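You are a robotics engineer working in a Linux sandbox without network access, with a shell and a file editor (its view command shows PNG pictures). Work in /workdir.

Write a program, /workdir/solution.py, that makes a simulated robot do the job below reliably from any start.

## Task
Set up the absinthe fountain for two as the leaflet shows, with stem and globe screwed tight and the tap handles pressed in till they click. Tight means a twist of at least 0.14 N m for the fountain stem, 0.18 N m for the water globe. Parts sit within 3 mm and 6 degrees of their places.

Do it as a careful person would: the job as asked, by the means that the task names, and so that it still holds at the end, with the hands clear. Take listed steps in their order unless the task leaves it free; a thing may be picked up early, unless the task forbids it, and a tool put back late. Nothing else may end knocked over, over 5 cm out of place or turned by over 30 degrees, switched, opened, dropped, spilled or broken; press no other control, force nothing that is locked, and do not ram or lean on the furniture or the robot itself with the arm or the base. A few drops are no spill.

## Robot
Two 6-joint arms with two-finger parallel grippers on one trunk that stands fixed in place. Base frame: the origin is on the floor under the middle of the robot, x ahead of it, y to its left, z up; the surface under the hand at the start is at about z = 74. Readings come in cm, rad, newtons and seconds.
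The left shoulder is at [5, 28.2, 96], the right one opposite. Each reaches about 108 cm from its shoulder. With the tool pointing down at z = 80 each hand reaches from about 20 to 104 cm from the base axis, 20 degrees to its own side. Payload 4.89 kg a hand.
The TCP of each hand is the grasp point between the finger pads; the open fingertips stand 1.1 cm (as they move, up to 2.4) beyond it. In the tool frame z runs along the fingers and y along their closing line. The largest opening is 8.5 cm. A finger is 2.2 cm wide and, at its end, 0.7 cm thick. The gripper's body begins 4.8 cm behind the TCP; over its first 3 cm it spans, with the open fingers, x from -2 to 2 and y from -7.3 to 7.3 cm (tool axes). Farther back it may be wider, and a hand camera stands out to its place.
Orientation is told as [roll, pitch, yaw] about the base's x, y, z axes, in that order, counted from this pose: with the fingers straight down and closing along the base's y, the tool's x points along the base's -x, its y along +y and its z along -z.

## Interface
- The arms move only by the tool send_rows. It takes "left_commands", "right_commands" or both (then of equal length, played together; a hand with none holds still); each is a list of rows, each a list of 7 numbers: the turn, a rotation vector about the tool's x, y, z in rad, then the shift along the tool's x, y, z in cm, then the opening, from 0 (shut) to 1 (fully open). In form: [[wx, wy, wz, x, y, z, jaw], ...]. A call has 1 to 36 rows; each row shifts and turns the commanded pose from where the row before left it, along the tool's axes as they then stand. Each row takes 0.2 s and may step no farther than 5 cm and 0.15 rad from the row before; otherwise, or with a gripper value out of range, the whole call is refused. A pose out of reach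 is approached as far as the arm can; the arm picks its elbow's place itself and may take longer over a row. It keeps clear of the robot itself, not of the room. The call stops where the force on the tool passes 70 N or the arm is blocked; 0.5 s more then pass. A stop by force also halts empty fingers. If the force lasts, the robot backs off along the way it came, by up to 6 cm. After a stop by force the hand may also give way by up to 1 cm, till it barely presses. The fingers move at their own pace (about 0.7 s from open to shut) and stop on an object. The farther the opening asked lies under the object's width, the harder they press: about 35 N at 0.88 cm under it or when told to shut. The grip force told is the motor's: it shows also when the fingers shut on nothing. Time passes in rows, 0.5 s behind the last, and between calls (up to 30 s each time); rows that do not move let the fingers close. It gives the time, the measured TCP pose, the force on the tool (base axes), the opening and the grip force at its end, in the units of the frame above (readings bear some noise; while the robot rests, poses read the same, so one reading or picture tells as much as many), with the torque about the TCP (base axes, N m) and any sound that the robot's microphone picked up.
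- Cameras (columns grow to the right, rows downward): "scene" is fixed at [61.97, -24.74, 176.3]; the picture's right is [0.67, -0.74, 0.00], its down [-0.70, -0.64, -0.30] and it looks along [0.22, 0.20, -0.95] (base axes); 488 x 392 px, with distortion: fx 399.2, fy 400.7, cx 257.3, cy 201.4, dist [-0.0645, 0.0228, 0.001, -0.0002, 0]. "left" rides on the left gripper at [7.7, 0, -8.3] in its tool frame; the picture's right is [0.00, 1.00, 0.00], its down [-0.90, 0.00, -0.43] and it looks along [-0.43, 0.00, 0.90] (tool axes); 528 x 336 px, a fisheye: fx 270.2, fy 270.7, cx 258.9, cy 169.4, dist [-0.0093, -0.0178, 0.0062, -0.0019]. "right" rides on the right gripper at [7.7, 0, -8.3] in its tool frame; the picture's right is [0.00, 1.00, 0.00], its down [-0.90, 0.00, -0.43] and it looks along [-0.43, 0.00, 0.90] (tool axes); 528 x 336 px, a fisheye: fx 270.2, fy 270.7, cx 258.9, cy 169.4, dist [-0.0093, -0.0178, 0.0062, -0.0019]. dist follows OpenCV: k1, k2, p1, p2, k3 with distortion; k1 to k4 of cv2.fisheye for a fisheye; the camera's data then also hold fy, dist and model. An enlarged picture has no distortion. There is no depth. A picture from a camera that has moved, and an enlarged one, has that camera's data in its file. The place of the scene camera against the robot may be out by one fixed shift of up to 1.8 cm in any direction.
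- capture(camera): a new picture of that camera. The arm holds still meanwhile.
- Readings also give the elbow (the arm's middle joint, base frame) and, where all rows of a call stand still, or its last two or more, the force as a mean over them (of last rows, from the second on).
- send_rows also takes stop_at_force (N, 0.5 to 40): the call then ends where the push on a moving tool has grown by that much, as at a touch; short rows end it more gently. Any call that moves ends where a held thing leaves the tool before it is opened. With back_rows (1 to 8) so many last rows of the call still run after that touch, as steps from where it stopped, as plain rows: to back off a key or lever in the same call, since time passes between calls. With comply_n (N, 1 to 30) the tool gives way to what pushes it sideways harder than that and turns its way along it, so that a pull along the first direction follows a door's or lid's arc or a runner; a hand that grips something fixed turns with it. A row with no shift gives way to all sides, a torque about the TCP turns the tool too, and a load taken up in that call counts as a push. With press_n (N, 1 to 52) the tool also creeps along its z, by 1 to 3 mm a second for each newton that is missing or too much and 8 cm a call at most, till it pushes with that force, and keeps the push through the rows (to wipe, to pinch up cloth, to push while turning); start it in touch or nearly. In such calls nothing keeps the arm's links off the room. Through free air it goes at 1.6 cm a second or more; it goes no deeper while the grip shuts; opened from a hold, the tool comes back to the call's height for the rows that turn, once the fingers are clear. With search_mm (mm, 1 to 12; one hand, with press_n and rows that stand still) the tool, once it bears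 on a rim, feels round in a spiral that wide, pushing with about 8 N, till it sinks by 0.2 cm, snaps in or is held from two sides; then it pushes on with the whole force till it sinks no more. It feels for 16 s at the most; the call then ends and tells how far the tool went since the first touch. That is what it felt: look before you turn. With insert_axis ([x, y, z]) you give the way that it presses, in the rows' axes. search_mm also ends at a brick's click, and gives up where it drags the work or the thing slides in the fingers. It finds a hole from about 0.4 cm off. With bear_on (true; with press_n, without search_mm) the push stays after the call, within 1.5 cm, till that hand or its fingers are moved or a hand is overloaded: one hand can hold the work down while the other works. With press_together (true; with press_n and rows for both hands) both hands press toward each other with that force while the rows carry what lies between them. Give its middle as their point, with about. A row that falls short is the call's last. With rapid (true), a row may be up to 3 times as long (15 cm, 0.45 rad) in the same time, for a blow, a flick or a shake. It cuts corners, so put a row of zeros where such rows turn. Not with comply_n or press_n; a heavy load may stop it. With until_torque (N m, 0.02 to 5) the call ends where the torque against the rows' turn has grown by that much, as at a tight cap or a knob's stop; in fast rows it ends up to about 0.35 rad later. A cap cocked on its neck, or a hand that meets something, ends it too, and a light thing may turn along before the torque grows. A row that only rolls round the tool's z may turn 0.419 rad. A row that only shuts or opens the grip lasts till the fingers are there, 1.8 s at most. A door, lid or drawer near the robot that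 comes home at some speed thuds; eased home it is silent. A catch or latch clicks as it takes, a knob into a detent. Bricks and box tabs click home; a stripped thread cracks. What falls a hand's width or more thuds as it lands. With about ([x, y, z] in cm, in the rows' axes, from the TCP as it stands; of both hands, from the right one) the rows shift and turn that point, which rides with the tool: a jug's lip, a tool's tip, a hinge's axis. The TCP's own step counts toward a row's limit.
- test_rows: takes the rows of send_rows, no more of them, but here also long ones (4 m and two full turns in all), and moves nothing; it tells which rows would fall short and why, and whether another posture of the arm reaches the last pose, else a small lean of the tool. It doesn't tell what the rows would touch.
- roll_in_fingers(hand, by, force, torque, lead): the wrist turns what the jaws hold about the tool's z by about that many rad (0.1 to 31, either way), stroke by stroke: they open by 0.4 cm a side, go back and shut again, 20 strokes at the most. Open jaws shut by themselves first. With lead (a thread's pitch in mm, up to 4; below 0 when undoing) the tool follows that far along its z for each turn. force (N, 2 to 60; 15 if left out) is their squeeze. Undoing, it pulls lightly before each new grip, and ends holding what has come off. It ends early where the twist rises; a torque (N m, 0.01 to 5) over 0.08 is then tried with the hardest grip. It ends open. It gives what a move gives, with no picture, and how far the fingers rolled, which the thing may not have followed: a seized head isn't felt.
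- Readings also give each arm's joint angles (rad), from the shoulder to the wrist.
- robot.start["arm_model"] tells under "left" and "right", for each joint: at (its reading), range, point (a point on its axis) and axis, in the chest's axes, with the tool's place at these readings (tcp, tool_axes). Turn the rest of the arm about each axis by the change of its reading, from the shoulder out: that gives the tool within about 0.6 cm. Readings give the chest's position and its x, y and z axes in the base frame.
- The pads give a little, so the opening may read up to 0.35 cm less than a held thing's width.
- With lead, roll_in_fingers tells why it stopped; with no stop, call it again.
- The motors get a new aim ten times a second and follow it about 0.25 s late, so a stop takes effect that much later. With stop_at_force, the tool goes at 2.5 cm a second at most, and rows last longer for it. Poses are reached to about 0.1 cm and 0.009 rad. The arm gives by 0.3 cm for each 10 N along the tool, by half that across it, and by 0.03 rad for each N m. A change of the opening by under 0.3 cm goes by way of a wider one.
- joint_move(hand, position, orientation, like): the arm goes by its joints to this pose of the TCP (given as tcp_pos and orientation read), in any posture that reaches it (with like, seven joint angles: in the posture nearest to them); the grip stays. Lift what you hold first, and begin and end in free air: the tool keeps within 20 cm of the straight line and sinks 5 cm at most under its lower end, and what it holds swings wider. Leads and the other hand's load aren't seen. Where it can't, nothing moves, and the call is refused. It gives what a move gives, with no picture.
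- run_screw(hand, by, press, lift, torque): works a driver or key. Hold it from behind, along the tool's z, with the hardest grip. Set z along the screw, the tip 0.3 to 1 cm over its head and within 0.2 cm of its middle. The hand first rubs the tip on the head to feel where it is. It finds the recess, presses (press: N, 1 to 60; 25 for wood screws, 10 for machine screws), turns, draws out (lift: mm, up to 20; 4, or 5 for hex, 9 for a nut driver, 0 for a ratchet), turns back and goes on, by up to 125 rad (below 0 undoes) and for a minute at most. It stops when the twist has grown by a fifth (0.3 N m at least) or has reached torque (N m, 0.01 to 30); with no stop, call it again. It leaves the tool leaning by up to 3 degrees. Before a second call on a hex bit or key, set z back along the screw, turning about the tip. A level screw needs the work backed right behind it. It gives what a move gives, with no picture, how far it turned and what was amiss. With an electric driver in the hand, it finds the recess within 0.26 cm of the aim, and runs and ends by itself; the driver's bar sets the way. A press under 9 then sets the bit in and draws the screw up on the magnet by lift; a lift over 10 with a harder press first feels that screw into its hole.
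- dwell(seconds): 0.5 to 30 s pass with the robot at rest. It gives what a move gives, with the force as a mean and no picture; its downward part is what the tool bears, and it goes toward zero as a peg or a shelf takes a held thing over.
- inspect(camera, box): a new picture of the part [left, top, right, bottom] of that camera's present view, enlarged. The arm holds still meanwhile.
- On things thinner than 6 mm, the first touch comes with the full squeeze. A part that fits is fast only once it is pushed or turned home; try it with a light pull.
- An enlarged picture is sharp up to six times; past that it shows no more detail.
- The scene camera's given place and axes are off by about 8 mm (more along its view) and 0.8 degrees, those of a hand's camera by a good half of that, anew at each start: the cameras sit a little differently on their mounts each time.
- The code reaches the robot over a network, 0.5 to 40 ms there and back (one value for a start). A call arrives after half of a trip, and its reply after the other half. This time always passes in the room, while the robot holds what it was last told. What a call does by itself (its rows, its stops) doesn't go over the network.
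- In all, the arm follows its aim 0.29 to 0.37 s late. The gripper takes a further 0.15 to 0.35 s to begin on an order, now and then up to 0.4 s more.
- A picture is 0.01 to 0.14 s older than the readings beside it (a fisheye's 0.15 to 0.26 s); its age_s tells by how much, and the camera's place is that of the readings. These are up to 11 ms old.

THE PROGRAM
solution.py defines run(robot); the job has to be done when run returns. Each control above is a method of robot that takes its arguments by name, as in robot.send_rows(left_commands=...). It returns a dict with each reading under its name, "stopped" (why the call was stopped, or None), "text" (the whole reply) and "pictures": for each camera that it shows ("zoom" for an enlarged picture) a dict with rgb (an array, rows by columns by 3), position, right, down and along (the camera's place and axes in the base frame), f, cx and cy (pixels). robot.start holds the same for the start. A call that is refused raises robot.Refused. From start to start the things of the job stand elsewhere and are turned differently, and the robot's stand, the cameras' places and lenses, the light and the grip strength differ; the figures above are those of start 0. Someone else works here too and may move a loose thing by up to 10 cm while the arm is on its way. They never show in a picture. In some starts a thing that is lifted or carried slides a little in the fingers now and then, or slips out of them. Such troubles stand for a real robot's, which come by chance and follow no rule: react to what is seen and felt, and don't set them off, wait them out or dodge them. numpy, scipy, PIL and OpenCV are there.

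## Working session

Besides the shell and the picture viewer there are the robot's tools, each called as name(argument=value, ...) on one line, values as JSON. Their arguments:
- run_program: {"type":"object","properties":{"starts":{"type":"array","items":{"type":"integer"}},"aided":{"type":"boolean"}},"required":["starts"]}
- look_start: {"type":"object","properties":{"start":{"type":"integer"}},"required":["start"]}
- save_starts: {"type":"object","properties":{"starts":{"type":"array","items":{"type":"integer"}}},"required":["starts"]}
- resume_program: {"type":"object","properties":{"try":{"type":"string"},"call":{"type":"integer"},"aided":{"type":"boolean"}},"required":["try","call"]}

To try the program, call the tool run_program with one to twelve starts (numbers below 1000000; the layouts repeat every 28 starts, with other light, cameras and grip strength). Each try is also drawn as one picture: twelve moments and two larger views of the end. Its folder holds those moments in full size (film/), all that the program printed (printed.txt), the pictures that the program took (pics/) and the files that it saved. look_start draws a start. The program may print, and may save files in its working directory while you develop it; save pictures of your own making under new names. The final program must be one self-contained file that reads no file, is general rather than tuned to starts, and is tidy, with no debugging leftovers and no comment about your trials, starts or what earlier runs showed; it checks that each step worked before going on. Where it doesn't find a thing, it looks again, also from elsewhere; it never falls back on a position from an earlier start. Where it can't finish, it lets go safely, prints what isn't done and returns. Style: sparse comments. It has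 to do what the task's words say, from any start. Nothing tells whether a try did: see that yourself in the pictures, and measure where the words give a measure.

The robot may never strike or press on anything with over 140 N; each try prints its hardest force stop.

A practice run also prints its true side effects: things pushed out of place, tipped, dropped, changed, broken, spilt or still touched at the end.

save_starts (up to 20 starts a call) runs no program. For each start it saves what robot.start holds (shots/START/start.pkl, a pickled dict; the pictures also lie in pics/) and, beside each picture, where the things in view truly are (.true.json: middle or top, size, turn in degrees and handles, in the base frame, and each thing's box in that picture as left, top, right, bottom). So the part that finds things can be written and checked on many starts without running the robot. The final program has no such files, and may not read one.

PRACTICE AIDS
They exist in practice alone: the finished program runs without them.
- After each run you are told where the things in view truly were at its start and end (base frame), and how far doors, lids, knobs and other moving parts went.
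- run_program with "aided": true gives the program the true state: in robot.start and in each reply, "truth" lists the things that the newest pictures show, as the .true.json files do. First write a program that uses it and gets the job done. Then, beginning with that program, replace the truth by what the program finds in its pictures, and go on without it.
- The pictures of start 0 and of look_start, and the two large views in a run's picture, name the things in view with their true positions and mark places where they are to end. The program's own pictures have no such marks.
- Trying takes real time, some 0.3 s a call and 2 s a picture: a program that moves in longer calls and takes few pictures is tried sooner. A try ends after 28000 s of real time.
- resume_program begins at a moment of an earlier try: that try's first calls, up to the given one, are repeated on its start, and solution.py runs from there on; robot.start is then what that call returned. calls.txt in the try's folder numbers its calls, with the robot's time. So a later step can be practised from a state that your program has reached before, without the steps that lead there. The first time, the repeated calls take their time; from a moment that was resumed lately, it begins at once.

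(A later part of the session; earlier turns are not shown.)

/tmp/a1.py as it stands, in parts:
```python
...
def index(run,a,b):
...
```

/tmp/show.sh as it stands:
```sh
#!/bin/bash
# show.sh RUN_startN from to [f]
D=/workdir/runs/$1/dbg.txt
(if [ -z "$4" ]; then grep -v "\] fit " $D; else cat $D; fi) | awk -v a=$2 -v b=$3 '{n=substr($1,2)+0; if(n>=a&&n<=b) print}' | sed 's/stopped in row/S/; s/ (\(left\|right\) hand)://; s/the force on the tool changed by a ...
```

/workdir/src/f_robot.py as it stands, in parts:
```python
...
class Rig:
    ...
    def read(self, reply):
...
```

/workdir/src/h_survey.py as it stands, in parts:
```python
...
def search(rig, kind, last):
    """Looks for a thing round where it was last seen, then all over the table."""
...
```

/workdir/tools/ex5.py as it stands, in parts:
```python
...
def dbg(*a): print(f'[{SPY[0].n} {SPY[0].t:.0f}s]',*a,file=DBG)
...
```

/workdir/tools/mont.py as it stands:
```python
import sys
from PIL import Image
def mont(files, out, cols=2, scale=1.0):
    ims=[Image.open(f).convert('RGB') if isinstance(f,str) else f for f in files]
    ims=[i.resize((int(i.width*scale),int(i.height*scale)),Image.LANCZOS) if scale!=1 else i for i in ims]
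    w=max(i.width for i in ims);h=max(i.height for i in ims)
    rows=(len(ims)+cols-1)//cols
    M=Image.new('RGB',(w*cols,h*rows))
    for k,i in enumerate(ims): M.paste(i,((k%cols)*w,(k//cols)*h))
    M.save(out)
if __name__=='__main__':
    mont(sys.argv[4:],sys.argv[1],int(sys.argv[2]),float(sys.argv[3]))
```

View /workdir/view/h1.png

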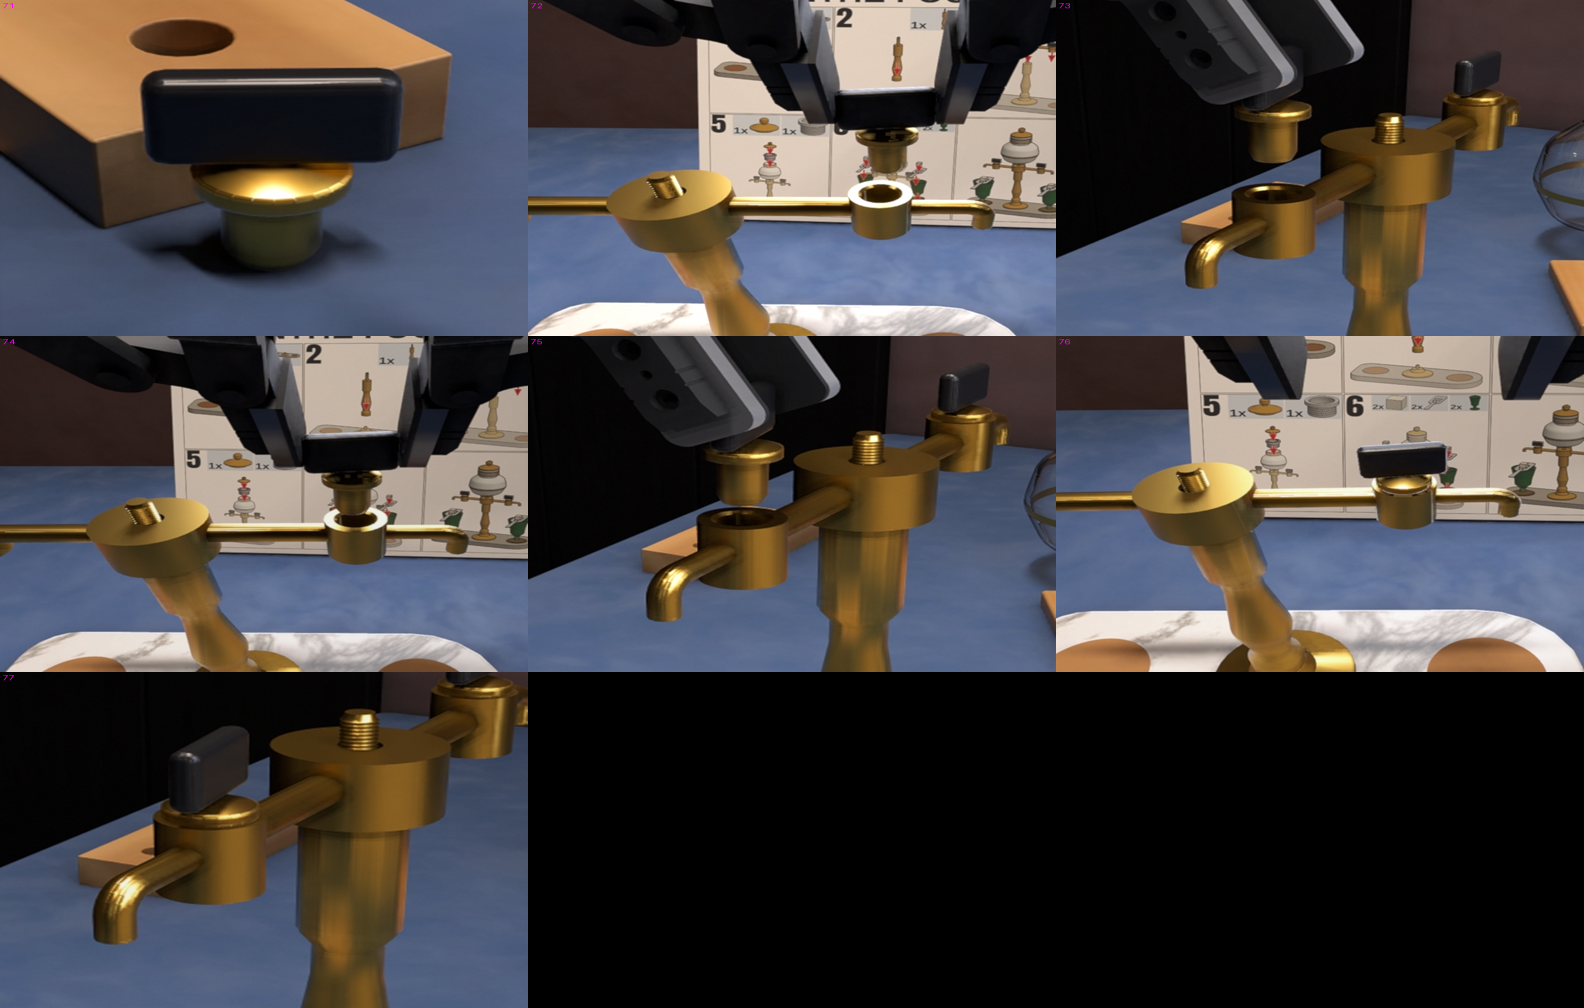

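```bash
cd /workdir && export OMP_NUM_THREADS=1 && sed -n 80,140p tools/dev.py; cat > /tmp/b1.py <<'E'
import glob,re
for d in sorted(glob.glob('/workdir/runs/01[3-7]_start*/dbg.txt')):
    L=open(d).read().split('\n')
    for i,l in enumerate(L):
        if 'PLAN bar' in l:
            out=[]
            w=None;yaw=None;chk=None
            for m in L[i+1:i+140]:
                if 'PLAN' in m: break
                g=re.search(r' w ([\d.]+) ([\d.]+)',m)
                if g and w is None and float(g[2])>10: w=g[1]
                if 'fit bar' in m and w and yaw is None: yaw=m.split('err')[1]
                if 'CHECK bar' in m and chk is None: chk=m.split('miss')[1]
            print(d.split('/')[3],l[l.index('PLAN'):][:44],'w',w,yaw,chk)
E
python3 /tmp/b1.py
```

```text
        for gi,(hold,G,_) in enumerate(S.grips):
            q=joints_for(hand,S.tools[gi]); ks=np.flatnonzero(joint_room(q)>0.12)
            if len(ks): r=max((why(w,hand,S.tools[gi,j],hold.open,near),j) for j in ks); line+=f" {math.degrees(math.acos(-G[2,2])):.0f}{'f' if G[2,0]>1e-3 else ''}:{r[0][1]}{r[0][2]}={r[0][0]}"
        print('  ',hand,line)
    t.T=old; return S
def pics(run,idx):
    out={}
    with open(f'/workdir/runs/{run}/log.pk','rb') as f:
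        for i in range(max(idx)+1):
            e=pickle.load(f)
            if i in idx:
                v=View(e['pic'],e['cam'],e['tool']); v.opening,v.others,v.T,v.e=e['opening'],e['others'],e['T'],e; out[i]=v
    return [out[i] for i in idx]
def sheet(ims,cols,out):
    w,h=max(i.width for i in ims),max(i.height for i in ims); im=Image.new('RGB',(w*cols,h*math.ceil(len(ims)/cols)))
    for k,i in enumerate(ims): im.paste(i,((k%cols)*w,(k//cols)*h))
    im.save(f'/workdir/view/{out}.png')
013_start0 PLAN bar left pitch 38  hold 0 True at [62.4 w None None None
013_start0 PLAN bar right pitch 38 flip hold 0 True at  w 3.34  [0.06, -0.02, 0.04] yaw 0 tilt 0.5/0  [0.0, 0.0, 0.0] [0.0, 0.0, -0.1]
013_start10 PLAN bar left pitch 38  hold 0 True at [61.2 w 3.61  [-0.02, 0.04, 0.11] yaw -0 tilt 0.5/0  [0.0, 0.0, 0.0] [-0.0, -0.0, -0.9]
013_start10 PLAN bar left pitch 38  hold 0 False at [82. w 3.62  [-0.07, -0.01, 0.06] yaw -0 tilt 0.3/0  [0.0, 0.0, 0.0] [-0.0, 0.0, -0.1]
013_start17 PLAN bar left pitch 38  hold 0 True at [66.3 w 3.58  [0.01, -0.11, 0.23] yaw 0 tilt 0.6/0  [0.0, 0.0, 0.0] [-0.0, -0.0, -0.5]
013_start4 PLAN bar left pitch 38  hold 0 True at [92.9 w 3.59  [0.02, 0.03, 0.02] yaw 0 tilt 0.1/0  [-0.0, 0.0, 0.0] [-0.0, 0.0, 0.3]
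014_start1 PLAN bar left pitch 38 flip hold 0 True at [ w 3.59  [0.11, 0.12, 0.04] yaw 0 tilt 0.2/0  [-0.0, -0.0, 0.0] [0.0, -0.0, 0.1]
014_start2 PLAN bar left pitch 38  hold 0 True at [73.0 w 3.62  [0.01, 0.06, 0.1] yaw -1 tilt 0.9/1  [-0.0, -0.0, 0.0] [0.0, 0.0, 0.4]
014_start3 PLAN bar right pitch 38  hold 0 True at [63. w 3.57  [0.09, 0.03, 0.02] yaw 0 tilt 0.6/0  [-0.0, -0.0, 0.0] [0.0, 0.0, 0.1]
014_start5 PLAN bar left pitch 38  hold 0 True at [69.7 w 3.56  [0.04, -0.04, 0.13] yaw -0 tilt 0.6/0  [0.0, 0.0, 0.0] [0.0, -0.0, -0.9]
014_start5 PLAN bar left pitch 38  hold 0 False at [83. w 3.6  [-0.02, -0.01, 0.09] yaw -0 tilt 0.8/0  [-0.0, -0.0, 0.0] [0.0, 0.0, 0.2]
014_start7 PLAN bar left pitch 38  hold 0 True at [63.0 w 3.61  [-0.06, -0.04, 0.06] yaw 0 tilt 0.2/0  [-0.0, -0.0, 0.0] [0.0, -0.0, 0.3]
015_start12 PLAN bar left pitch 38  hold 0 True at [62.1 w 3.63  [10.52, -2.45, 18.96] yaw 18 tilt 0.9/180  [-0.02, 0.06, -0.01] [0.0, 0.0, -0.0]
015_start12 PLAN bar left pitch 155  hold rough3.5 False w 0.96  [-0.07, 0.03, 0.02] yaw 4 tilt 177.3/179 NoneTraceback (most recent call last):
  File "/tmp/b1.py", line 12, in <module>
    if 'fit bar' in m and w and yaw is None: yaw=m.split('err')[1]
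                                                 ~~~~~~~~~~~~~~^^^
IndexError: list index out of range
```

```bash
cd /workdir && /tmp/show.sh 017_start6 59 116 f | grep -v "fit stem.*share 0.[012]" | head -150
```

```text
[59 146s] fit base [28 29] share 0.53 moved [-0.02 -0.11 -0.0] 0.0deg err [0.03 0.12 -0.0] yaw -0 tilt 0.0/0
[59 146s] PLAN stem left pitch 54 hold 0 True at [80.0 33.9 83.2] wall 318 cpu 75
[60 152s] . l 20 [73.43 32.07 91.84] F [-0.2 0.0 0.1] T [-0.01 0.0 0.0] w 4.93 0.0 
[61 152s] fit stem [30] share 0.36 moved [1.58 0.38 -0.0] 6.4deg err [1.4 0.48 -1.14] yaw 0 tilt 0.1/0
[61 152s] fit stem [30] share 0.30 moved [1.44 0.78 -0.0] 10.6deg err [1.26 0.28 -1.14] yaw 0 tilt 0.1/0
[61 152s] fit stem [30] share 0.36 moved [2.14 0.98 -0.0] 7.6deg err [1.36 0.48 -1.14] yaw 0 tilt 0.1/0
[61 152s] TROUBLE stem the stem has been shifted
[62 157s] . l 20 [41.17 23.33 124.29] F [-0.6 0.1 -0.1] T [0.0 -0.06 -0.01] w 4.93 0.0 
[63 158s] . l 1 [41.18 23.33 124.29] F [-0.0 -0.1 -0.1] T [0.01 0.01 -0.01] w 8.54 0.0 
[65 158s] > check_base
[67 158s] fit base [33 34] share 0.59 moved [-0.08 -0.12 -0.0] 0.1deg err [-0.03 0.11 -0.0] yaw -0 tilt 0.0/0
[67 158s] PLAN stem left pitch 54 hold 0 True at [81.6 34.3 83.2] wall 335 cpu 77
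[68 164s] . l 20 [75.59 33.21 91.91] F [-0.0 0.0 -0.1] T [-0.05 -0.01 0.0] w 4.94 0.0 
[69 164s] fit stem [35] share 0.38 moved [-0.19 -0.25 -0.0] 3.2deg err [1.21 0.23 -1.14] yaw 0 tilt 0.2/0
[69 164s] fit stem [35] share 0.36 moved [0.6 -0.16 0.0] 6.0deg err [1.4 0.32 -1.14] yaw 0 tilt 0.2/0
[69 164s] fit stem [35] share 0.35 moved [-0.24 0.3 -0.0] 2.8deg err [1.16 0.18 -1.14] yaw 0 tilt 0.2/0
[69 164s] fit stem [35] share 0.37 moved [0.4 0.31 -0.0] 11.4deg err [1.19 0.19 -1.14] yaw 0 tilt 0.2/0
[70 168s] . l 15 f4 [80.25 33.69 88.02] F [-0.0 -0.2 0.2] T [-0.04 0.01 0.01] w 4.94 0.0 
[71 170s] . l 3 [80.62 33.9 87.95] F [0.1 -0.1 -0.2] T [-0.01 -0.01 -0.02] w 4.94 0.1 
[72 171s] . l 3 [80.7 33.76 87.83] F [0.2 0.0 -0.4] T [0.03 -0.05 -0.02] w 4.94 0.1 
[73 172s] . l 3 [80.74 33.88 87.87] F [-0.0 -0.1 0.1] T [0.02 -0.02 0.02] w 4.94 0.0 
[74 174s] . l 1 [80.74 33.88 87.88] F [0.1 0.2 0.3] T [0.0 0.0 0.0] w 2.24 25.2 
[75 176s] . l 9 f12 [80.83 33.79 90.44] F [0.2 0.0 -2.9] T [-0.01 -0.01 -0.01] w 2.2 24.9 
[75 176s] > put
[76 182s] . l 23 [94.51 4.16 94.35] F [0.0 -0.3 -2.9] T [0.03 -0.07 -0.01] w 2.2 24.8 
[76 182s] > watch
[77 188s] . r 29 [95.24 -8.45 82.59] F [-0.0 0.0 -0.2] T [0.01 -0.03 -0.03] w 8.51 0.1 
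[77 188s] < watch True
[77 188s] > measure_load
[79 188s] fit base [36 37] share 0.59 moved [-0.05 -0.4 -0.02] 0.5deg err [-0.0 -0.17 -0.02] yaw 0 tilt 0.4/0
[79 188s] fit base [36] share 0.72 moved [0.05 0.07 -0.08] 0.0deg err [0.05 -0.11 -0.1] yaw 0 tilt 0.4/0
[79 188s] fit base [37] share 0.51 moved [0.0 -0.01 0.01] 0.0deg err [0.0 -0.18 -0.01] yaw 0 tilt 0.4/0
[79 188s] fit stem [36 37] share 0.31 moved [0.11 0.07 0.08] 0.5deg err [1.11 0.62 -0.89] yaw 0 tilt 0.6/0
[79 188s] fit stem [36 37] share 0.34 moved [-0.17 -0.09 0.12] 1.2deg err [1.25 0.71 -1.19] yaw 0 tilt 1.2/0
[79 188s] fit stem [36 37] share 0.32 moved [0.04 0.03 0.41] 0.6deg err [1.15 0.65 -1.39] yaw 0 tilt 0.6/0
[79 188s] fit stem [36 37] share 0.31 moved [-0.19 -0.27 0.25] 2.4deg err [0.7 0.2 0.13] yaw 0 tilt 2.3/0
[79 188s] fit stem [36 37] share 0.37 moved [-0.31 -0.33 0.81] 1.1deg err [-0.03 -0.21 -0.28] yaw 0 tilt 0.3/0
[79 188s] fit stem [36 37] share 0.30 moved [0.02 0.04 -0.14] 2.5deg err [1.74 1.02 -0.97] yaw 0 tilt 2.5/0
[79 188s] fit stem [36 37] share 0.32 moved [0.17 -0.03 0.62] 2.7deg err [0.83 0.32 -0.32] yaw 0 tilt 8.4/0
[80 192s] . l 4 f5 [94.33 3.92 93.68] F [0.2 0.2 -3.0] T [0.0 -0.05 -0.02] w 2.2 25.6 
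[81 193s] . l 3 [94.35 3.93 93.57] F [0.2 -0.2 -3.0] T [-0.02 -0.02 0.02] w 2.2 25.7 
[82 194s] . l 3 [94.42 4.06 93.6] F [0.1 -0.1 -2.6] T [0.01 0.0 -0.01] w 2.2 25.0 
[83 195s] . l 3 [94.4 3.9 93.58] F [0.2 -0.0 -2.8] T [-0.01 -0.02 -0.04] w 2.2 25.4 
[83 195s] > measure_load
[85 195s] fit base [38 39] share 0.57 moved [-0.0 0.03 -0.01] 0.1deg err [-0.0 -0.14 -0.03] yaw 0 tilt 0.4/0
[85 195s] fit base [38] share 0.74 moved [0.05 0.08 -0.08] 0.0deg err [0.05 -0.06 -0.11] yaw 0 tilt 0.4/0
[85 195s] fit base [39] share 0.49 moved [-0.0 -0.03 0.02] 0.0deg err [-0.0 -0.17 -0.01] yaw 0 tilt 0.4/0
[85 195s] fit stem [38 39] share 0.36 moved [0.03 0.01 -0.19] 0.1deg err [1.15 0.67 -1.06] yaw 0 tilt 0.4/1
[85 195s] fit stem [38 39] share 0.35 moved [-0.15 -0.07 0.12] 1.7deg err [1.39 0.84 -1.11] yaw 0 tilt 1.3/1
[85 195s] fit stem [38 39] share 0.34 moved [-0.07 -0.05 0.51] 0.1deg err [1.15 0.67 -1.2] yaw 0 tilt 0.4/1
[85 195s] fit stem [38 39] share 0.31 moved [0.1 -0.1 0.03] 1.5deg err [1.11 0.5 0.0] yaw 0 tilt 2.0/1
[85 195s] fit stem [38 39] share 0.32 moved [-0.08 -0.04 -0.24] 2.5deg err [1.76 1.06 -0.99] yaw 0 tilt 2.9/1
[85 195s] fit stem [38 39] share 0.33 moved [-0.01 0.01 -0.31] 1.7deg err [1.45 0.88 -1.17] yaw 0 tilt 3.7/1
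[86 198s] . l 3 f5 [94.44 3.9 93.53] F [-0.2 0.3 -3.0] T [0.0 -0.02 -0.01] w 2.2 25.1 
[87 200s] . l 3 [94.27 3.99 93.45] F [0.0 -0.0 -3.0] T [-0.01 -0.01 0.01] w 2.2 25.0 
[88 201s] . l 3 [94.38 3.99 93.45] F [-0.2 -0.0 -2.8] T [0.02 -0.01 0.01] w 2.2 25.1 
[88 201s] > bed
[89 205s] . l 22 f3 [94.47 3.91 92.1] F [0.0 -0.1 -1.4] T [0.0 -0.04 -0.01] w 2.2 25.0 S 19 
[90 206s] . l 3 [94.48 3.92 92.12] F [-0.1 0.1 -3.0] T [0.01 -0.01 0.0] w 2.2 25.3 
[91 208s] . l 8 f3 [94.5 3.92 92.1] F [0.6 -0.3 -2.4] T [-0.03 -0.01 -0.04] w 2.2 24.8 S 6 
[91 208s] < bed 0.144
[92 215s] . r 29 [41.08 -23.57 123.86] F [-0.1 0.2 0.2] T [-0.03 0.0 -0.01] w 8.51 0.1 
[92 215s] > screw
[92 215s] > free_arc
[92 215s] < free_arc 2.094
[93 222s] . l 30 t0.11 [95.17 5.23 92.27] F [-1.9 1.2 4.5] T [0.11 0.23 0.0] w 2.2 24.5 
[94 224s] . l 1 [95.17 5.27 92.28] F [-0.2 0.0 -0.4] T [0.02 -0.01 0.0] w 4.96 0.0 
[95 229s] . l 19 [94.4 3.87 91.78] F [0.1 0.3 0.2] T [0.01 0.01 -0.04] w 4.96 0.1 
[96 230s] . l 1 [94.4 3.88 91.79] F [0.2 -0.1 0.3] T [-0.05 -0.02 -0.03] w 1.36 0.0 
[96 230s] > let_go
[97 232s] . l 1 [94.4 3.88 91.79] F [0.2 0.0 -0.2] T [0.0 -0.03 0.02] w 4.98 0.1 
[98 236s] . l 16 f2.5 [89.61 1.07 95.85] F [0.1 -0.1 0.1] T [-0.02 0.01 -0.02] w 4.98 0.1 
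[98 236s] TROUBLE stem the stem was not between the fingers as planned
[98 236s] > doubt
[98 236s] < DOUBT stem [95.1 4.4 87.4] err [1.08 0.79 -2.37] yaw 0 tilt 0.8/1
[99 241s] . l 22 [41.32 23.81 124.37] F [-0.4 0.1 -0.3] T [-0.01 0.01 0.0] w 4.98 0.1 
[100 242s] . l 1 [41.32 23.81 124.37] F [-0.1 0.1 0.0] T [0.03 0.0 -0.03] w 8.52 0.1 
[102 242s] > check_base
[104 242s] fit base [42 43] share 0.52 moved [0.1 0.37 -0.0] 0.2deg err [0.1 0.21 -0.0] yaw -0 tilt 0.0/0
[104 242s] > look_again
[105 248s] . l 20 [85.33 9.95 97.28] F [0.3 -0.3 -0.3] T [-0.01 0.0 0.0] w 8.52 0.1 
[105 248s] > watch
[106 253s] . r 22 [92.07 -6.38 94.33] F [0.1 0.1 0.0] T [-0.01 0.01 0.01] w 8.51 0.1 
[106 253s] < watch True
[106 253s] > check
[108 253s] fit base [44 45] share 0.67 moved [-0.08 -0.22 -0.09] 0.1deg err [0.01 -0.01 -0.09] yaw -0 tilt 0.1/0
[108 253s] fit base [44] share 0.69 moved [-0.1 0.03 0.06] 0.0deg err [-0.09 0.02 -0.03] yaw -0 tilt 0.1/0
[108 253s] fit base [45] share 0.70 moved [0.03 -0.02 0.01] 0.0deg err [0.04 -0.03 -0.08] yaw -0 tilt 0.1/0
[108 253s] < CHECK stem seen False done False miss [0.0 0.0 0.32] [0.0 0.0 0.0]
[109 259s] . l 20 [41.26 23.48 124.16] F [-0.2 0.1 -0.2] T [-0.01 -0.01 -0.05] w 8.52 0.0 
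[110 264s] . r 22 [40.88 -23.51 123.87] F [-0.3 0.0 -0.1] T [-0.03 0.02 -0.04] w 8.51 0.0 
[111 269s] . r 20 [84.12 -1.85 95.26] F [0.2 0.1 0.1] T [0.02 0.01 0.0] w 8.51 0.1 
[111 269s] > watch
[112 274s] . l 21 [91.9 15.21 93.97] F [0.4 -0.1 0.1] T [0.03 0.01 0.01] w 8.52 0.1 
[112 274s] < watch True
[112 274s] > check
[114 274s] fit base [46 47] share 0.63 moved [-0.05 -0.03 0.03] 0.1deg err [-0.03 -0.05 -0.06] yaw -0 tilt 0.2/0
[114 274s] fit base [46] share 0.65 moved [-0.03 0.06 0.03] 0.0deg err [-0.06 0.01 -0.03] yaw -0 tilt 0.2/0
[114 274s] fit base [47] share 0.62 moved [0.0 -0.03 0.03] 0.0deg err [-0.03 -0.08 -0.03] yaw -0 tilt 0.2/0
[114 274s] < CHECK stem seen False done False miss [0.0 0.0 0.32] [0.0 -0.0 -0.0]
[115 280s] . r 20 [40.83 -23.76 123.71] F [-0.3 -0.2 -0.4] T [0.01 0.03 0.03] w 8.51 0.1 
[116 285s] . l 21 [41.17 23.78 124.37] F [-0.4 -0.0 0.2] T [0.0 -0.03 0.01] w 8.52 0.1 
[116 285s] TROUBLE stem the stem is no longer at its place
[116 285s] > doubt
[116 285s] < DOUBT stem [95.0 4.4 87.4] err [9.44 -11.13 11.51] yaw 0 tilt 0.2/98
```

```bash
cd /workdir && cat src/h_survey.py; cat tools/sv2.py
```

```text
# ---------------------------------------------------------------- looking round

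RAISED = TABLE_Z + 1.2
STANDS, ON_STAND = (0, 0, TABLE_Z), (0, 0, RAISED)
# The grid step for a search; the tilts about x and y and heights at which a thing is laid out; those it may fall into.
RESTS = {
    "board": (1, [STANDS], []),
    "drying block": (0.7, [STANDS], []),
    "basket": (0.5, [STANDS], [(82, 0, TABLE_Z), (180, 0, TABLE_Z)]),
    "lid": (0.5, [STANDS], [(127, 0, TABLE_Z)]),
    "stem": (0.5, [ON_STAND, STANDS], [(90, 0, TABLE_Z)]),
    "glass": (0.5, [STANDS], [(88, 0, TABLE_Z)]),
    "spoon": (0.6, [ON_STAND], [STANDS]),
    "spoon rest": (0.7, [STANDS], []),
    "bar": (0.5, [STANDS], [(90, 0, TABLE_Z), (180, 0, TABLE_Z)]),
    "globe": (1, [STANDS, ON_STAND, (54, 0, TABLE_Z), (71, 0, TABLE_Z)], []),
    "sugar": (0.4, [STANDS], []),
    "handle": (0.4, [STANDS], [(106, 0, TABLE_Z), (0, 68, TABLE_Z)]),
}
PAIRS = ("glass", "spoon", "sugar", "handle")
FURNITURE = ("board", "drying block", "spoon rest")


def home(hand):
    return pose((41, 23.5 * side_of(hand), 124), tool_axes(-0.42 * side_of(hand), 0.45))


def go_home(rig, hands=HANDS):
    away = [hand for hand in hands if norm(rig.arms[hand].T[:3, 3] - home(hand)[:3, 3]) > 1]
    away.sort(key=lambda hand: rig.arms[hand].T[0, 3])
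    for hand in [hand for hand in away if not rig.reach(hand, home(hand), rig.world)]:
        rig.travel(hand, home(hand))
    for arm in (rig.arms[hand] for hand in hands):
        if arm.opening < FULL_OPENING:
            rig.jaws(arm.hand, FULL_OPENING)


def vantage(rig, world, hand, target, ranges, dip, eyes=(), skip=()):
    """Takes a hand to where its camera looks down at a point by about dip, and from another side than the eyes."""
    poses, q = world.viewpoints(hand, target, ranges, skip, range(-8, 90, 12))
    sight = target - (poses @ MOUNT)[:, :3, 3]
    far = np.linalg.norm(sight, axis=1)
    cost = far / 30 + 2 * np.abs(sight[:, 2] / far + math.sin(dip)) + 0.3 * np.abs(q - rig.arms[hand].joints()).max(1)
    if len(eyes) and len(poses):
        cost -= 2.5 * np.linalg.norm(np.cross(unit(sight)[:, None], unit(target - eyes)), axis=-1).min(1)
    return any(rig.reach(hand, poses[k], world.but(arms_apart=1.5)) for k in np.argsort(cost)[:12:3])


def freedom_of(thing):
    return LYING if thing.lies() else FLAT


def on_floors(world, cells):
    """The cells, each raised to the plate or board that it lies over."""
    for floor in (thing for thing in world.things if thing.kind in FLOORS):
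        plate = floor.shape.solids[0]
        over = polygon_distance(apply(inv(floor.T), cells), plate.corners) < 0
        cells = cells + np.outer(over, plate.z1 * UP)
    return cells


def find(world, views, kind, step, rests, count, centre=None, reach=0.0, yaws=None):
    """Likely things of a kind with how well they match, the best first."""
    shape, cells, rough = SHAPES[kind], table_cells(world, step, centre, reach), []
    views = [view.without(world.things) for view in views]
    for x, y, z in rests:
        spots = on_floors(world, cells) if centre is not None and z == TABLE_Z else cells
        rough += candidates(world, views, kind, resting(shape, (rad(x), rad(y), 0), z), spots, step, count, yaws)
    found = []
    for score, T in sorted(rough, key=lambda c: -c[0])[:count + len(rests) - 1]:
        thing = Thing(kind, T)
        found.append((0.65 * fit(world, views, thing, freedom_of(thing), 0.6 * step) + 0.35 * score, thing))
    return sorted(found, key=lambda f: -f[0])


def sweep(rig, x, y):
    """Both hands go to mirrored places high over the table and take a picture."""
    rig.follow({hand: between(arm.aim, pose((x, y * side_of(hand), 111), TOOL_DOWN), 3.5, 0.1)
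                for hand, arm in rig.arms.items()}, still=3)
    return [rig.capture(hand) for hand in HANDS]


def lay_out(rig, views):
    """Finds the table, the leaflet and the base."""
    world = rig.world
    world.things, world.table = [], find_table(views + [rig.capture("scene")])
    if world.table is None:
        return False
    yaws = yaw_of(world.table) + np.radians(np.arange(-125, -54, 5))
    for kind, step, turns in (("leaflet", 2, yaws), ("base", 1.2, None)):
        world.things += [thing for score, thing in find(world, views, kind, step, [STANDS], 2, yaws=turns)[:1]
                         if score > FAINT]
    return len(world.things) == 2


def calibrate_on_base(rig, views):
    """Both cameras look at the base from several sides. Returns their wide pictures."""
    world, base = rig.world.but(floor=TABLE_Z + 20), rig.world.one("base")
    calibrate(world, views, [base], 0.8)
    wide, close = [], []
    for hand in HANDS:
        poses, q = world.viewpoints(hand, base.middle(), (30, 35, 40), [base], rolls=(-50, 0, 50))
        order = np.argsort(np.abs(q - rig.arms[hand].joints()).max(1))
        order = order[np.abs(q[order, 5]) < 2]
        poses, q = poses[order], q[order]
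        if not len(poses):
            raise Trouble(f"the {hand} hand cannot get near the base")
        for n, k in enumerate(sorted(spread(poses[:, :3, :3].reshape(-1, 9), 4), key=lambda k: q[k, 5])):
            if rig.reach(hand, poses[k], world):
                close.append(rig.zoom(hand, base.skin()))
                if n in (0, 3):
                    wide.append(rig.capture(hand))
        if not rig.reach(hand, home(hand), world):
            raise Trouble(f"there is no free way for the {hand} arm")
    for view in views:
        view.layers.clear()
    calibrate(world, views + wide + close, [base], 0.6)
    return wide


def list_parts(world, views):
    table = Thing("table", world.table)
    if fit(world, views, table, FLAT, 2.0) > FAINT:
        world.table = table.T
    for kind, (step, rests, _) in RESTS.items():
        wanted, doubtful = 2 if kind in PAIRS else 1, []
        for score, thing in find(world, views, kind, step, rests, wanted + 2):
            alone = all(twin.distance(thing.skin(), 0.3).min() > 0.25 for twin in world.all(kind))
            if alone and score < CLEAR:
                doubtful.append(thing.middle())
            elif alone and len(world.all(kind)) < wanted:
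                world.things.append(thing)
        if kind not in FURNITURE:
            world.missing += [(kind, hint) for hint in [*doubtful, None, None][:wanted - len(world.all(kind))]]


def survey(rig):
    world = rig.world
    rig.follow({hand: between(arm.aim, pose((*arm.T[:2, 3], 111), TOOL_DOWN), 3, 0.1)
                for hand, arm in rig.arms.items()}, still=0)
    views = sweep(rig, 64, 15) + sweep(rig, 84, 24) + sweep(rig, 44, 22)
    if not lay_out(rig, views):
        views += sweep(rig, 54, 30) + sweep(rig, 74, 14) + sweep(rig, 44, 26)
        if not lay_out(rig, views):
            raise Trouble("the table with the base and the leaflet was not found")
    list_parts(world, views + calibrate_on_base(rig, views))


def views_of(rig, world, target, ranges, dip, count, shoot):
    """Pictures of a point from several sides, by the nearer hand first."""
    views = []
    for hand in sorted(HANDS, key=lambda hand: norm(arm_foot(hand) - target)):
        if len(views) < count:
            for _ in range(2):
                if vantage(rig, world, hand, target, ranges, dip, np.array([view.T[:3, 3] for view in views])):
                    views.append(shoot(hand))
            rig.reach(hand, home(hand), world)
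    return views


def guesses(world, views, kind, centre):
    """How a stray thing may stand, lie or lean near a point: lists of guesses, one for each likely place."""
    step, rests, fallen = RESTS[kind]
    found = find(world, views, kind, step, rests + fallen, 3, centre, 24)
    if found and found[0][0] < 0.4:
        views = [view.without(world.things) for view in views]
        found += [leaning(world, views, thing) for _, thing in found]
    things = [thing for _, thing in sorted(found, key=lambda f: -f[0])]
    while things:
        near = [t for t in things if norm(t.middle() - things[0].middle()) < t.shape.radius / 2 + 1]
        things = [t for t in things if t not in near]
        yield near[:5]


def overlap(thing, others):
    """How deep a thing reaches into the table or into the others."""
    skin = thing.skin()
    return -min(skin[:, 2].min() - TABLE_Z, *[t.distance(skin, 0.1).min() for t in others], 0)


def matches(world, views, guess):
    """The guess fitted to close pictures, as resting and as leaning on something, with the shares."""
    resting_thing, leaning_thing = copy.copy(guess), copy.copy(guess)
    return [(measure(world, views, resting_thing, freedom_of(guess)), resting_thing),
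            (fit(world, views, leaning_thing, LEANING, 0.4) - 0.05, leaning_thing)]


def confirm(rig, world, things):
    """Looks closely at the place of some guesses; returns the one that is borne out, if any."""
    skin = np.vstack([thing.skin() for thing in things])
    views = views_of(rig, world, things[0].middle(), (24, 32, 42), 0.8, 2, lambda hand: rig.zoom(hand, skin))
    if not views:
        return None
    if things[0].kind == "bar":
        things = things + [Thing("bar", turned(t.T, math.pi * t.T[:3, 0], t.middle())) for t in things[:2]]
    found = [match for guess in things for match in matches(world, views, guess)]
    share, thing = max(found, key=lambda f: f[0])
    if 0.15 < share < 0.42:
        found += matches(world, views, leaning(world, [view.without(world.things) for view in views], thing)[1])
    fixed = [t for t in world.things if t.placed or t.kind not in RESTS]
    found = [(share - 0.1 * (overlap(thing, world.things) > 0.4), thing) for share, thing in found
             if overlap(thing, fixed) < 0.4]
    return max([(CLEAR, None), *found], key=lambda f: f[0])[1]


def search(rig, kind, last):
    """Looks for a thing round where it was last seen, then all over the table."""
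    world = rig.world.but(floor=TABLE_Z + SHAPES[kind].box[1, 2] + 1.5)
    areas = list(apply(world.table, [(x, y, 0) for x in (-17, 17) for y in (0, 32, -32)]))
    groups = [areas] if last is None else [[vec(*last[:2], TABLE_Z)], sorted(areas, key=lambda area: norm(area - last))]
    for dip, centre in (look for group in groups for look in itertools.product((1.2, 0.8), group)):
        views = views_of(rig, world, centre, (34, 42, 54), dip, 4, rig.capture)
        for things in itertools.islice(guesses(world, views, kind, centre), 3) if views else ():
            thing = confirm(rig, world, things)
            if thing is not None:
                return thing
    raise Missing(f"the {kind} was not found")


def carry_along(world, before):
    """The parts on the base have moved as it has."""
    base = world.one("base")
    for thing in world.standing():
        if thing.placed:
            thing.T = base.T @ inv(before) @ thing.T


def check_base(rig, wide):
    """Follows the base where the work, or somebody else, has shifted it."""
    world, base = rig.world, rig.world.one("base")
    views, before = [rig.zoom(hand, base.skin()) for hand in HANDS], base.T
    level = base.T = pose((*before[:2, 3], TABLE_Z), rot_z(yaw_of(before)))
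    share = measure(world, views, base, FLAT, widest=0.5)
    if share < 1.5 * FAINT:
        others = world.but(things=[t for t in world.things if t is not base and not t.placed])
        for _, found in find(others, wide, "base", 1.2, [STANDS], 2, base.middle(), 14):
            better = fit(others, views, found, FLAT, 0.5)
            if better > share:
                share, base.T = better, found.T
    if np.abs(base.skin() - apply(level, base.shape.skin)).max() < 0.2:
        base.T = level
    carry_along(world, before)


def is_gone(thing, views):
    """Whether the bare table shows through the place where the thing is taken to be."""
    core = thing.shape.core
    probes = apply(thing.T, core) if core else thing.skin()[spread(thing.skin(), 12)]
    return covered(views, probes, 0.8 if core else 0.3).mean() < 0.35
"""Replays the survey's finder for some kinds on recent logs. usage: sv2.py kinds runs"""
exec(open('/workdir/tools/dev.py').read())
def survey_of(run):
    E=[]
    with open(f'/workdir/runs/{run}/log.pk','rb') as f:
        while len({e['cam'] for e in E if e['tag']!='survey'})<2: E.append(pickle.load(f))
    mounts={e['cam']:inv(e['tool'])@e['T'] for e in E if e['tag']!='survey' or len(e['things'])>2}
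    V=[]
    for e in E:
        if len(e['things'])<=2 and e['cam']!='scene' and e['pic'].get('model')=='fisheye':
            v=View(e['pic'],e['cam'],e['tool']); v.opening,v.others,v.T,v.e=e['opening'],e['others'],e['tool']@mounts[e['cam']],e; V.append(v)
    e=next(e for e in E if len(e['things'])>2); w=World(); w.table=e['table']; w.things=[Thing(k,T) for k,T in e['things']]
    return w,V,[u for e in E for u in e['truth']]
if __name__=='__main__':
  for run in sys.argv[2:]:
    w,V,truth=survey_of(run); every=w.things; out=[]
    for kind in sys.argv[1].split(','):
        w.things=[t for t in every if t.kind not in list(RESTS)[list(RESTS).index(kind):]]
        r=find(w,V,kind,RESTS[kind][0],RESTS[kind][1],4 if kind in PAIRS else 3)
        out.append(kind+' '+' '.join(f"{s:.2f}"+('' if min(norm(u['centre']-t.middle()) for u in truth if KIND.get(u['name'])==kind)<.8 else 'x') for s,t in r))
    print(run,len(V),*out,flush=True)
```

```bash
cd /workdir && cat src/e_world.py src/f_robot.py
```

```text
# ---------------------------------------------------------------- the room, and ways through it

TABLE_SIZE = vec(70, 106)
ROOMY = 2.5
# The room that a grip needs, and the least that will do where no grip has that.
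MARGINS = (0.4, 0.05)


class Thing:
    def __init__(self, kind, T):
        self.kind, self.shape, self.T = kind, SHAPES[kind], T
        self.placed = False

    def middle(self):
        return apply(self.T, self.shape.middle)

    def lies(self):
        return tilt_of(self.T) > 0.3

    def skin(self):
        return apply(self.T, self.shape.skin)

    def distance(self, P, limit):
        return self.shape.distance((P - self.T[:3, 3]) @ self.T[:3, :3], limit)


class Arm:
    """aim: the commanded pose; load: the held thing; grip: its pose in the tool frame; plan: how it was taken;
    swing: how far it may have pivoted between the pads."""

    def __init__(self, hand):
        self.hand, self.mount = hand, MOUNT
        self.T = self.aim = self.force = self.torque = self.load = self.grip = self.plan = None
        self.opening = self.width = FULL_OPENING
        self.swing, self.filled = 0.0, (None, None, None)

    def gape(self):
        return self.opening if self.load is None else self.width

    def carried(self):
        """Points on the load, in the tool frame."""
        if self.load is None:
            return None
        grips = [turned(self.grip, (0, a, 0), self.pinch()) for a in {-self.swing, 0, self.swing}]
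        return np.vstack([apply(grip, self.load.shape.skin) for grip in grips])

    def pinch(self):
        return apply(self.grip, self.plan.hold.point)

    def joints(self):
        return joints_for(self.hand, self.T)[0]

    def bulk(self):
        """Centres and radii of balls round the whole arm."""
        if self.filled[0] is not self.T:
            balls = vec((0, 0, -12, 7), (6, 0, -10, 4), (0, 4, -5, 4), (0, -4, -5, 4), (0, 3, 0, 3), (0, -3, 0, 3))
            arm = arm_at(self.hand, self.joints()[None])[1][0]
            self.filled = self.T, np.vstack([arm, apply(self.T, balls[:, :3])]), np.r_[ARM_RADII, balls[:, 3]]
        return self.filled[1:]

    def parts(self):
        return [*np.column_stack(self.bulk())[:len(ARM_RADII), None], *gripper_parts(self.T, self.width)]


class World:
    """The table's frame has x toward its back wall and y toward its side wall."""

    def __init__(self):
        self.things, self.missing, self.table = [], [], None
        self.floor, self.arms_apart, self.margin, self.seed = TABLE_Z, 1.5, MARGINS[0], 0
        self.arms = {hand: Arm(hand) for hand in HANDS}

    def all(self, kind):
        return [t for t in self.things if t.kind == kind]

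    def one(self, kind):
        return next(iter(self.all(kind)), None)

    def copy(self):
        world = copy.copy(self)
        world.things = [copy.copy(thing) for thing in self.things]
        return world

    def but(self, **changes):
        """The same things and arms, with other margins."""
        world = copy.copy(self)
        vars(world).update(changes)
        return world

    def standing(self):
        return [t for t in self.things if all(t is not arm.load for arm in self.arms.values())]

    def from_rim(self, P):
        """How far points lie inside the table's edge."""
        Q = apply(inv(self.table), P)[..., :2]
        return np.minimum((TABLE_SIZE / 2 - np.abs(Q)).min(-1), (Q.sum(-1) + TABLE_SIZE.sum() / 2 - 7) / 1.41)

    def distance(self, P, limit, things=None, floor=True):
        """How far points are from the things and the table; exact only within each point's limit."""
        d = P[:, 2] - self.floor if floor else np.full(len(P), np.inf)
        low, high = P.T.copy() - limit, P.T.copy() + limit
        for thing in self.standing() if things is None else things:
            middle, half = thing.middle(), np.abs(thing.T[:3, :3]) @ (thing.shape.box[1] - thing.shape.middle) + 0.2
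            near = np.flatnonzero(((low < (middle + half)[:, None]) & (high > (middle - half)[:, None])).all(0))
            if len(near):
                d[near] = np.minimum(d[near], thing.distance(P[near], limit[near]))
        return d

    def touching(self, thing):
        """The thing and those it stands on or against."""
        skin = thing.skin()
        return [thing] + [t for t in self.standing() if t is not thing and t.distance(skin, 0.4).min() < 0.4]

    def slack(self, hand, q, opening, skip=(), load=None, near=None):
        """Room left round arm, gripper and load (points in the tool frame), up to ROOMY, for each posture.
        The pads need no room to speak of from the table and the near things."""
        T, arm = arm_at(hand, q)
        balls = gripper_balls(opening)
        grip = balls[:, :3] @ T[:, :3, :3].transpose(0, 2, 1) + T[:, None, :3, 3]
        P = np.concatenate([grip, arm], 1)
        radii = np.r_[balls[:, 3] + np.where(np.arange(len(balls)) < PAD_BALLS, 0.05, 0.2), ARM_RADII + 1]
        limit = np.tile(radii + ROOMY, len(q))
        far = [t for t in self.standing() if t not in skip and t not in (near or ())]
        room = (self.distance(P.reshape(-1, 3), limit, far, near is None).reshape(len(q), -1) - radii).min(1)
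        if near is not None:
            d = self.distance(P.reshape(-1, 3), limit, [t for t in near if t not in skip]).reshape(len(q), -1) - radii
            room = np.minimum(room, np.minimum(20 * d[:, :PAD_BALLS].min(1), 2 * d[:, PAD_BALLS:].min(1)))
        own = np.linalg.norm(arm[:, :7, None] - grip[:, None, -8:], axis=-1) - balls[-8:, 3]
        room = np.minimum(room, own.min((1, 2)) - 4)
        if load is not None:
            Q = load @ T[:, :3, :3].transpose(0, 2, 1) + T[:, None, :3, 3]
            d = self.distance(Q.reshape(-1, 3), np.full(Q.size // 3, ROOMY), far)
            room = np.minimum(room, d.reshape(len(q), -1).min(1) - 0.1)
            P, radii = np.concatenate([P, Q[:, ::8]], 1), np.r_[radii, np.ones(Q[:, ::8].shape[1])]
        P, radii = P[:, PAD_BALLS - 1:], radii[PAD_BALLS - 1:]
        for normal, wall in zip(self.table[:3, :2].T, TABLE_SIZE / 2 + [1.5, 0]):
            room = np.minimum(room, 2.5 * (wall + normal @ self.table[:3, 3] - P @ normal - radii).min(1))
        centres, sizes = self.arms[other(hand)].bulk()
        apart = (distance.cdist(centres, P.reshape(-1, 3)) - sizes[:, None]).min(0).reshape(len(q), -1) - radii
        return np.minimum(np.minimum(room, apart.min(1) - self.arms_apart), ROOMY)

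    def in_sight(self, hand, eyes, target, skip):
        """Whether no thing, nor the other arm, stands between the eyes and a point."""
        P = (target + (eyes - target)[:, None] * np.linspace(0.08, 0.9, 24)[:, None]).reshape(-1, 3)
        d = self.distance(P, np.ones(len(P)), [t for t in self.standing() if t not in skip], floor=False)
        balls = np.vstack(self.arms[other(hand)].parts()[:len(ARM_RADII)] + self.arms[other(hand)].parts()[-8:])
        d = np.minimum(d, (distance.cdist(P, balls[:, :3]) - balls[:, 3]).min(1))
        return d.reshape(len(eyes), -1).min(1) > 0.5

    def viewpoints(self, hand, target, ranges, skip=(), pitches=range(-20, 65, 12), rolls=(0,)):
        """Free tool poses from which the hand's camera sees a point clear of the fingers."""
        arm = self.arms[hand]
        sight = rot([0, -0.52, 0]) @ UP
        poses = np.array([pose(target - R @ (MOUNT[:3, 3] + far * sight), R) for far in ranges for pitch in pitches
                          for azimuth in range(-180, 180, 15) for roll in rolls
                          for R in [tool_axes(rad(azimuth), rad(pitch), rad(roll))]])
        q = joints_for(hand, poses)
        keep = joint_room(q) > 0.15
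        if keep.any():
            keep[keep] = self.slack(hand, q[keep], arm.gape(), load=arm.carried()) > ROOMY - 0.5
        if keep.any():
            keep[keep] = self.in_sight(hand, (poses[keep] @ MOUNT)[:, :3, 3], target, skip)
        return poses[keep], q[keep]

    def route(self, hand, start, goal, opening, load=None, skip=()):
        """Postures from one tool pose to another, joined by free straight moves of the joints."""
        ends = [start, goal]
        poses = list(ends)
        for T in ends:
            back = -unit(T[:3, 2] * [1, 1, 0] + [1e-3, 0, 0])
            poses += [shifted(T, up * UP + out * back) for up, out in
                      ((4, 0), (9, 0), (16, 0), (28, 0), (0, 6), (0, 13), (4, 7), (10, 12), (20, 14), (32, 20), (4, 24))]
            poses += [shifted(T, 5 * UP + 9 * side * np.cross(back, UP)) for side in (1, -1)]
        rng = np.random.default_rng(self.seed)
        for _ in range(70):
            bearing = rng.uniform(-1.1, 0.3) * side_of(hand)
            p = arm_foot(hand) + rng.uniform(45, 90) * heading(bearing) + rng.uniform(2, 34) * UP
            poses.append(pose(p, tool_axes(bearing + rng.normal(0, 0.7), rng.uniform(0, 1.1), rng.normal(0, 0.7))))
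        q = joints_for(hand, np.array(poses))
        if np.isnan(q[:2]).any():
            return None
        q = q[np.r_[True, True, joint_room(q[2:]) > 0.05]]
        room = self.slack(hand, q, opening, skip, load)
        T = arm_at(hand, q)[0]

        def wanted(T):
            ramps = [room[k] + 0.25 * np.linalg.norm(T[:, :3, 3] - ends[k][:3, 3], axis=1) - 0.25 for k in (0, 1)]
            return np.minimum(np.minimum(*ramps), ROOMY - 0.5)

        keep = room >= wanted(T)
        q, T = q[keep], T[keep]
        cost = distance.cdist(T[:, :3, 3], T[:, :3, 3]) + 22 * distance.cdist(q, q) + 12
        free = set()
        for _ in range(250):
            before = csgraph.dijkstra(cost, indices=0, return_predecessors=True)[1]
            if before[1] < 0:
                return None
            path = [1]
            while path[0]:
                path.insert(0, before[path[0]])
            for a, b in zip(path, path[1:]):
                if (a, b) not in free:
                    way = np.linspace(q[a], q[b], max(4, int(cost[a, b] / 2.2)))
                    if (self.slack(hand, way, opening, skip, load) < wanted(arm_at(hand, way)[0])).any():
                        cost[a, b] = cost[b, a] = 0
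                        break
                    free.add((a, b))
            else:
                return q[path]
        return None


# ---------------------------------------------------------------- moving and looking

def eased(length, top, gain):
    """Fractions of a way, with steps that grow and shrink by gain and stay under top."""
    n = 1
    while True:
        steps = np.minimum(np.minimum(np.arange(1, n + 1), np.arange(n, 0, -1)) * gain, top)
        if steps.sum() >= length:
            return np.cumsum(steps) / steps.sum()
        n += 1


class Rig:
    """latched: whether the last sound of a catch was that of taking, not of coming loose."""

    def __init__(self, robot, world):
        self.robot, self.world, self.arms, self.latched = robot, world, world.arms, False
        self.read(robot.start)

    def listen(self, reply):
        for sound in re.findall(r"\b(snap|click|pop)", " ".join(re.findall("heard.*", reply.get("text") or ""))):
            self.latched = sound != "pop"
        return reply

    def read(self, reply):
        self.listen(reply)
        for hand, arm in self.arms.items():
            arm.T, arm.width = tool_pose(reply, hand), reply[hand + "_gripper_width"]
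            arm.force = vec(*reply.get(hand + "_mean force", reply[hand + "_ft_force"]))
            arm.torque = vec(*reply[hand + "_ft_torque"])
            if arm.load is not None:
                arm.load.T = arm.T @ arm.grip
            if arm.aim is None or norm((arm.aim - arm.T)[:3, 3]) > 1.5 or angle_between(arm.aim, arm.T) > 0.08:
                arm.aim = arm.T

    def check_loads(self):
        for arm in self.arms.values():
            if arm.load is not None and arm.width < arm.opening + 0.13:
                thing, arm.load = arm.load, None
                raise Lost(thing, "slipped out of the fingers")

    def follow(self, ways, still=2, **options):
        """Sends the hands through their lists of poses; returns why it stopped early, if it did."""
        rows, count = {}, max(map(len, ways.values())) + still
        for hand, poses in ways.items():
            arm = self.arms[hand]
            steps = [inv(a) @ b for a, b in zip([arm.aim, *poses], poses)]
            steps += [np.eye(4)] * (count - len(steps))
            jaw = min(1.0, arm.opening / FULL_OPENING)
            rows[hand] = [[*rotvec(D[:3, :3]).tolist(), *D[:3, 3].tolist(), jaw] for D in steps]
        for first in range(0, count, 36):
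            reply = self.robot.send_rows(**{h + "_commands": r[first:first + 36] for h, r in rows.items()}, **options)
            for hand, poses in ways.items():
                if reply["stopped"]:
                    self.arms[hand].aim = None
                elif poses:
                    self.arms[hand].aim = poses[min(first + 35, len(poses) - 1)]
            self.read(reply)
            self.check_loads()
            if reply["stopped"]:
                break
        return reply["stopped"]

    def line(self, hand, goal, speed=2.0, still=2, **options):
        A = self.arms[hand].aim
        d, w = goal[:3, 3] - A[:3, 3], rotvec(A[:3, :3].T @ goal[:3, :3])
        poses = [pose(A[:3, 3] + s * d, A[:3, :3] @ rot(s * w)) for s in eased(max(norm(d), 32 * norm(w)), speed, 0.7)]
        return self.follow({hand: poses}, still, **options)

    def shift(self, hand, d, speed=2.0, **options):
        return self.line(hand, shifted(self.arms[hand].aim, d), speed, **options)

    def travel(self, hand, goal):
        if not any(self.reach(hand, goal, self.world.but(seed=seed)) for seed in range(4)):
            raise Trouble(f"there is no free way for the {hand} arm")

    def reach(self, hand, goal, world):
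        """Takes the hand to a pose, if there is a free way in that world."""
        arm = self.arms[hand]
        path = world.route(hand, arm.T, goal, arm.gape(), arm.carried())
        if path is None:
            return False
        path[0] = joints_for(hand, arm.aim)[0]
        poses = []
        for a, b in zip(path, path[1:]):
            T = arm_at(hand, np.linspace(a, b, 17))[0]
            turn = Rotation.from_matrix(T[1:, :3, :3] @ T[:-1, :3, :3].transpose(0, 2, 1)).magnitude()
            length = 16 * max(np.linalg.norm(np.diff(T[:, :3, 3], axis=0), axis=1).max(), 32 * turn.max())
            poses += list(arm_at(hand, a + np.outer(eased(length, 4.4, 1.5 if arm.load is None else 1.0), b - a))[0])
        stopped = self.follow({hand: poses}, still=3)
        if stopped:
            raise Trouble(f"the {hand} arm was stopped on its way: {stopped}")
        arm.aim = pose(arm.T[:3, 3], arm.aim[:3, :3])
        return True

    def settle(self, hand, point, goal, within=0.06, tries=4):
        """Shifts the hand till a point of the tool frame is at the goal, sideways."""
        arm = self.arms[hand]
        for _ in range(tries):
            miss = goal - apply(arm.T, point)
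            if norm(miss[:2]) < within and abs(miss[2]) < 2.5 * within:
                break
            self.follow({hand: [shifted(arm.aim, 0.85 * miss)]})

    def jaws(self, hand, opening):
        self.arms[hand].opening = opening
        self.follow({hand: []}, still=1)

    def view(self, camera, picture):
        view = View(picture, camera)
        if camera != "scene":
            arm = self.arms[camera]
            view.tool, view.T, view.opening = arm.T, arm.T @ arm.mount, arm.width
        view.others = [part for arm in self.arms.values() if arm.hand != camera for part in arm.parts()]
        return view

    def capture(self, camera):
        return self.view(camera, self.listen(self.robot.capture(camera=camera))["pictures"][camera])

    def zoom(self, hand, points):
        """A picture of the points from where the hand is, enlarged as far as they allow."""
        lens = self.view(hand, self.robot.start["pictures"][hand])
        uv = np.clip(lens.project(points), 0, lens.size)
        half = max(0.56 * np.ptp(uv, axis=0).max() + 8, 37)
        if half > 150:
            return self.capture(hand)
        centre = np.clip((uv.min(0) + uv.max(0)) / 2, half, lens.size - half)
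        box = np.r_[centre - half, centre + half].round().astype(int).tolist()
        return self.view(hand, self.listen(self.robot.inspect(camera=hand, box=box))["pictures"]["zoom"])
```

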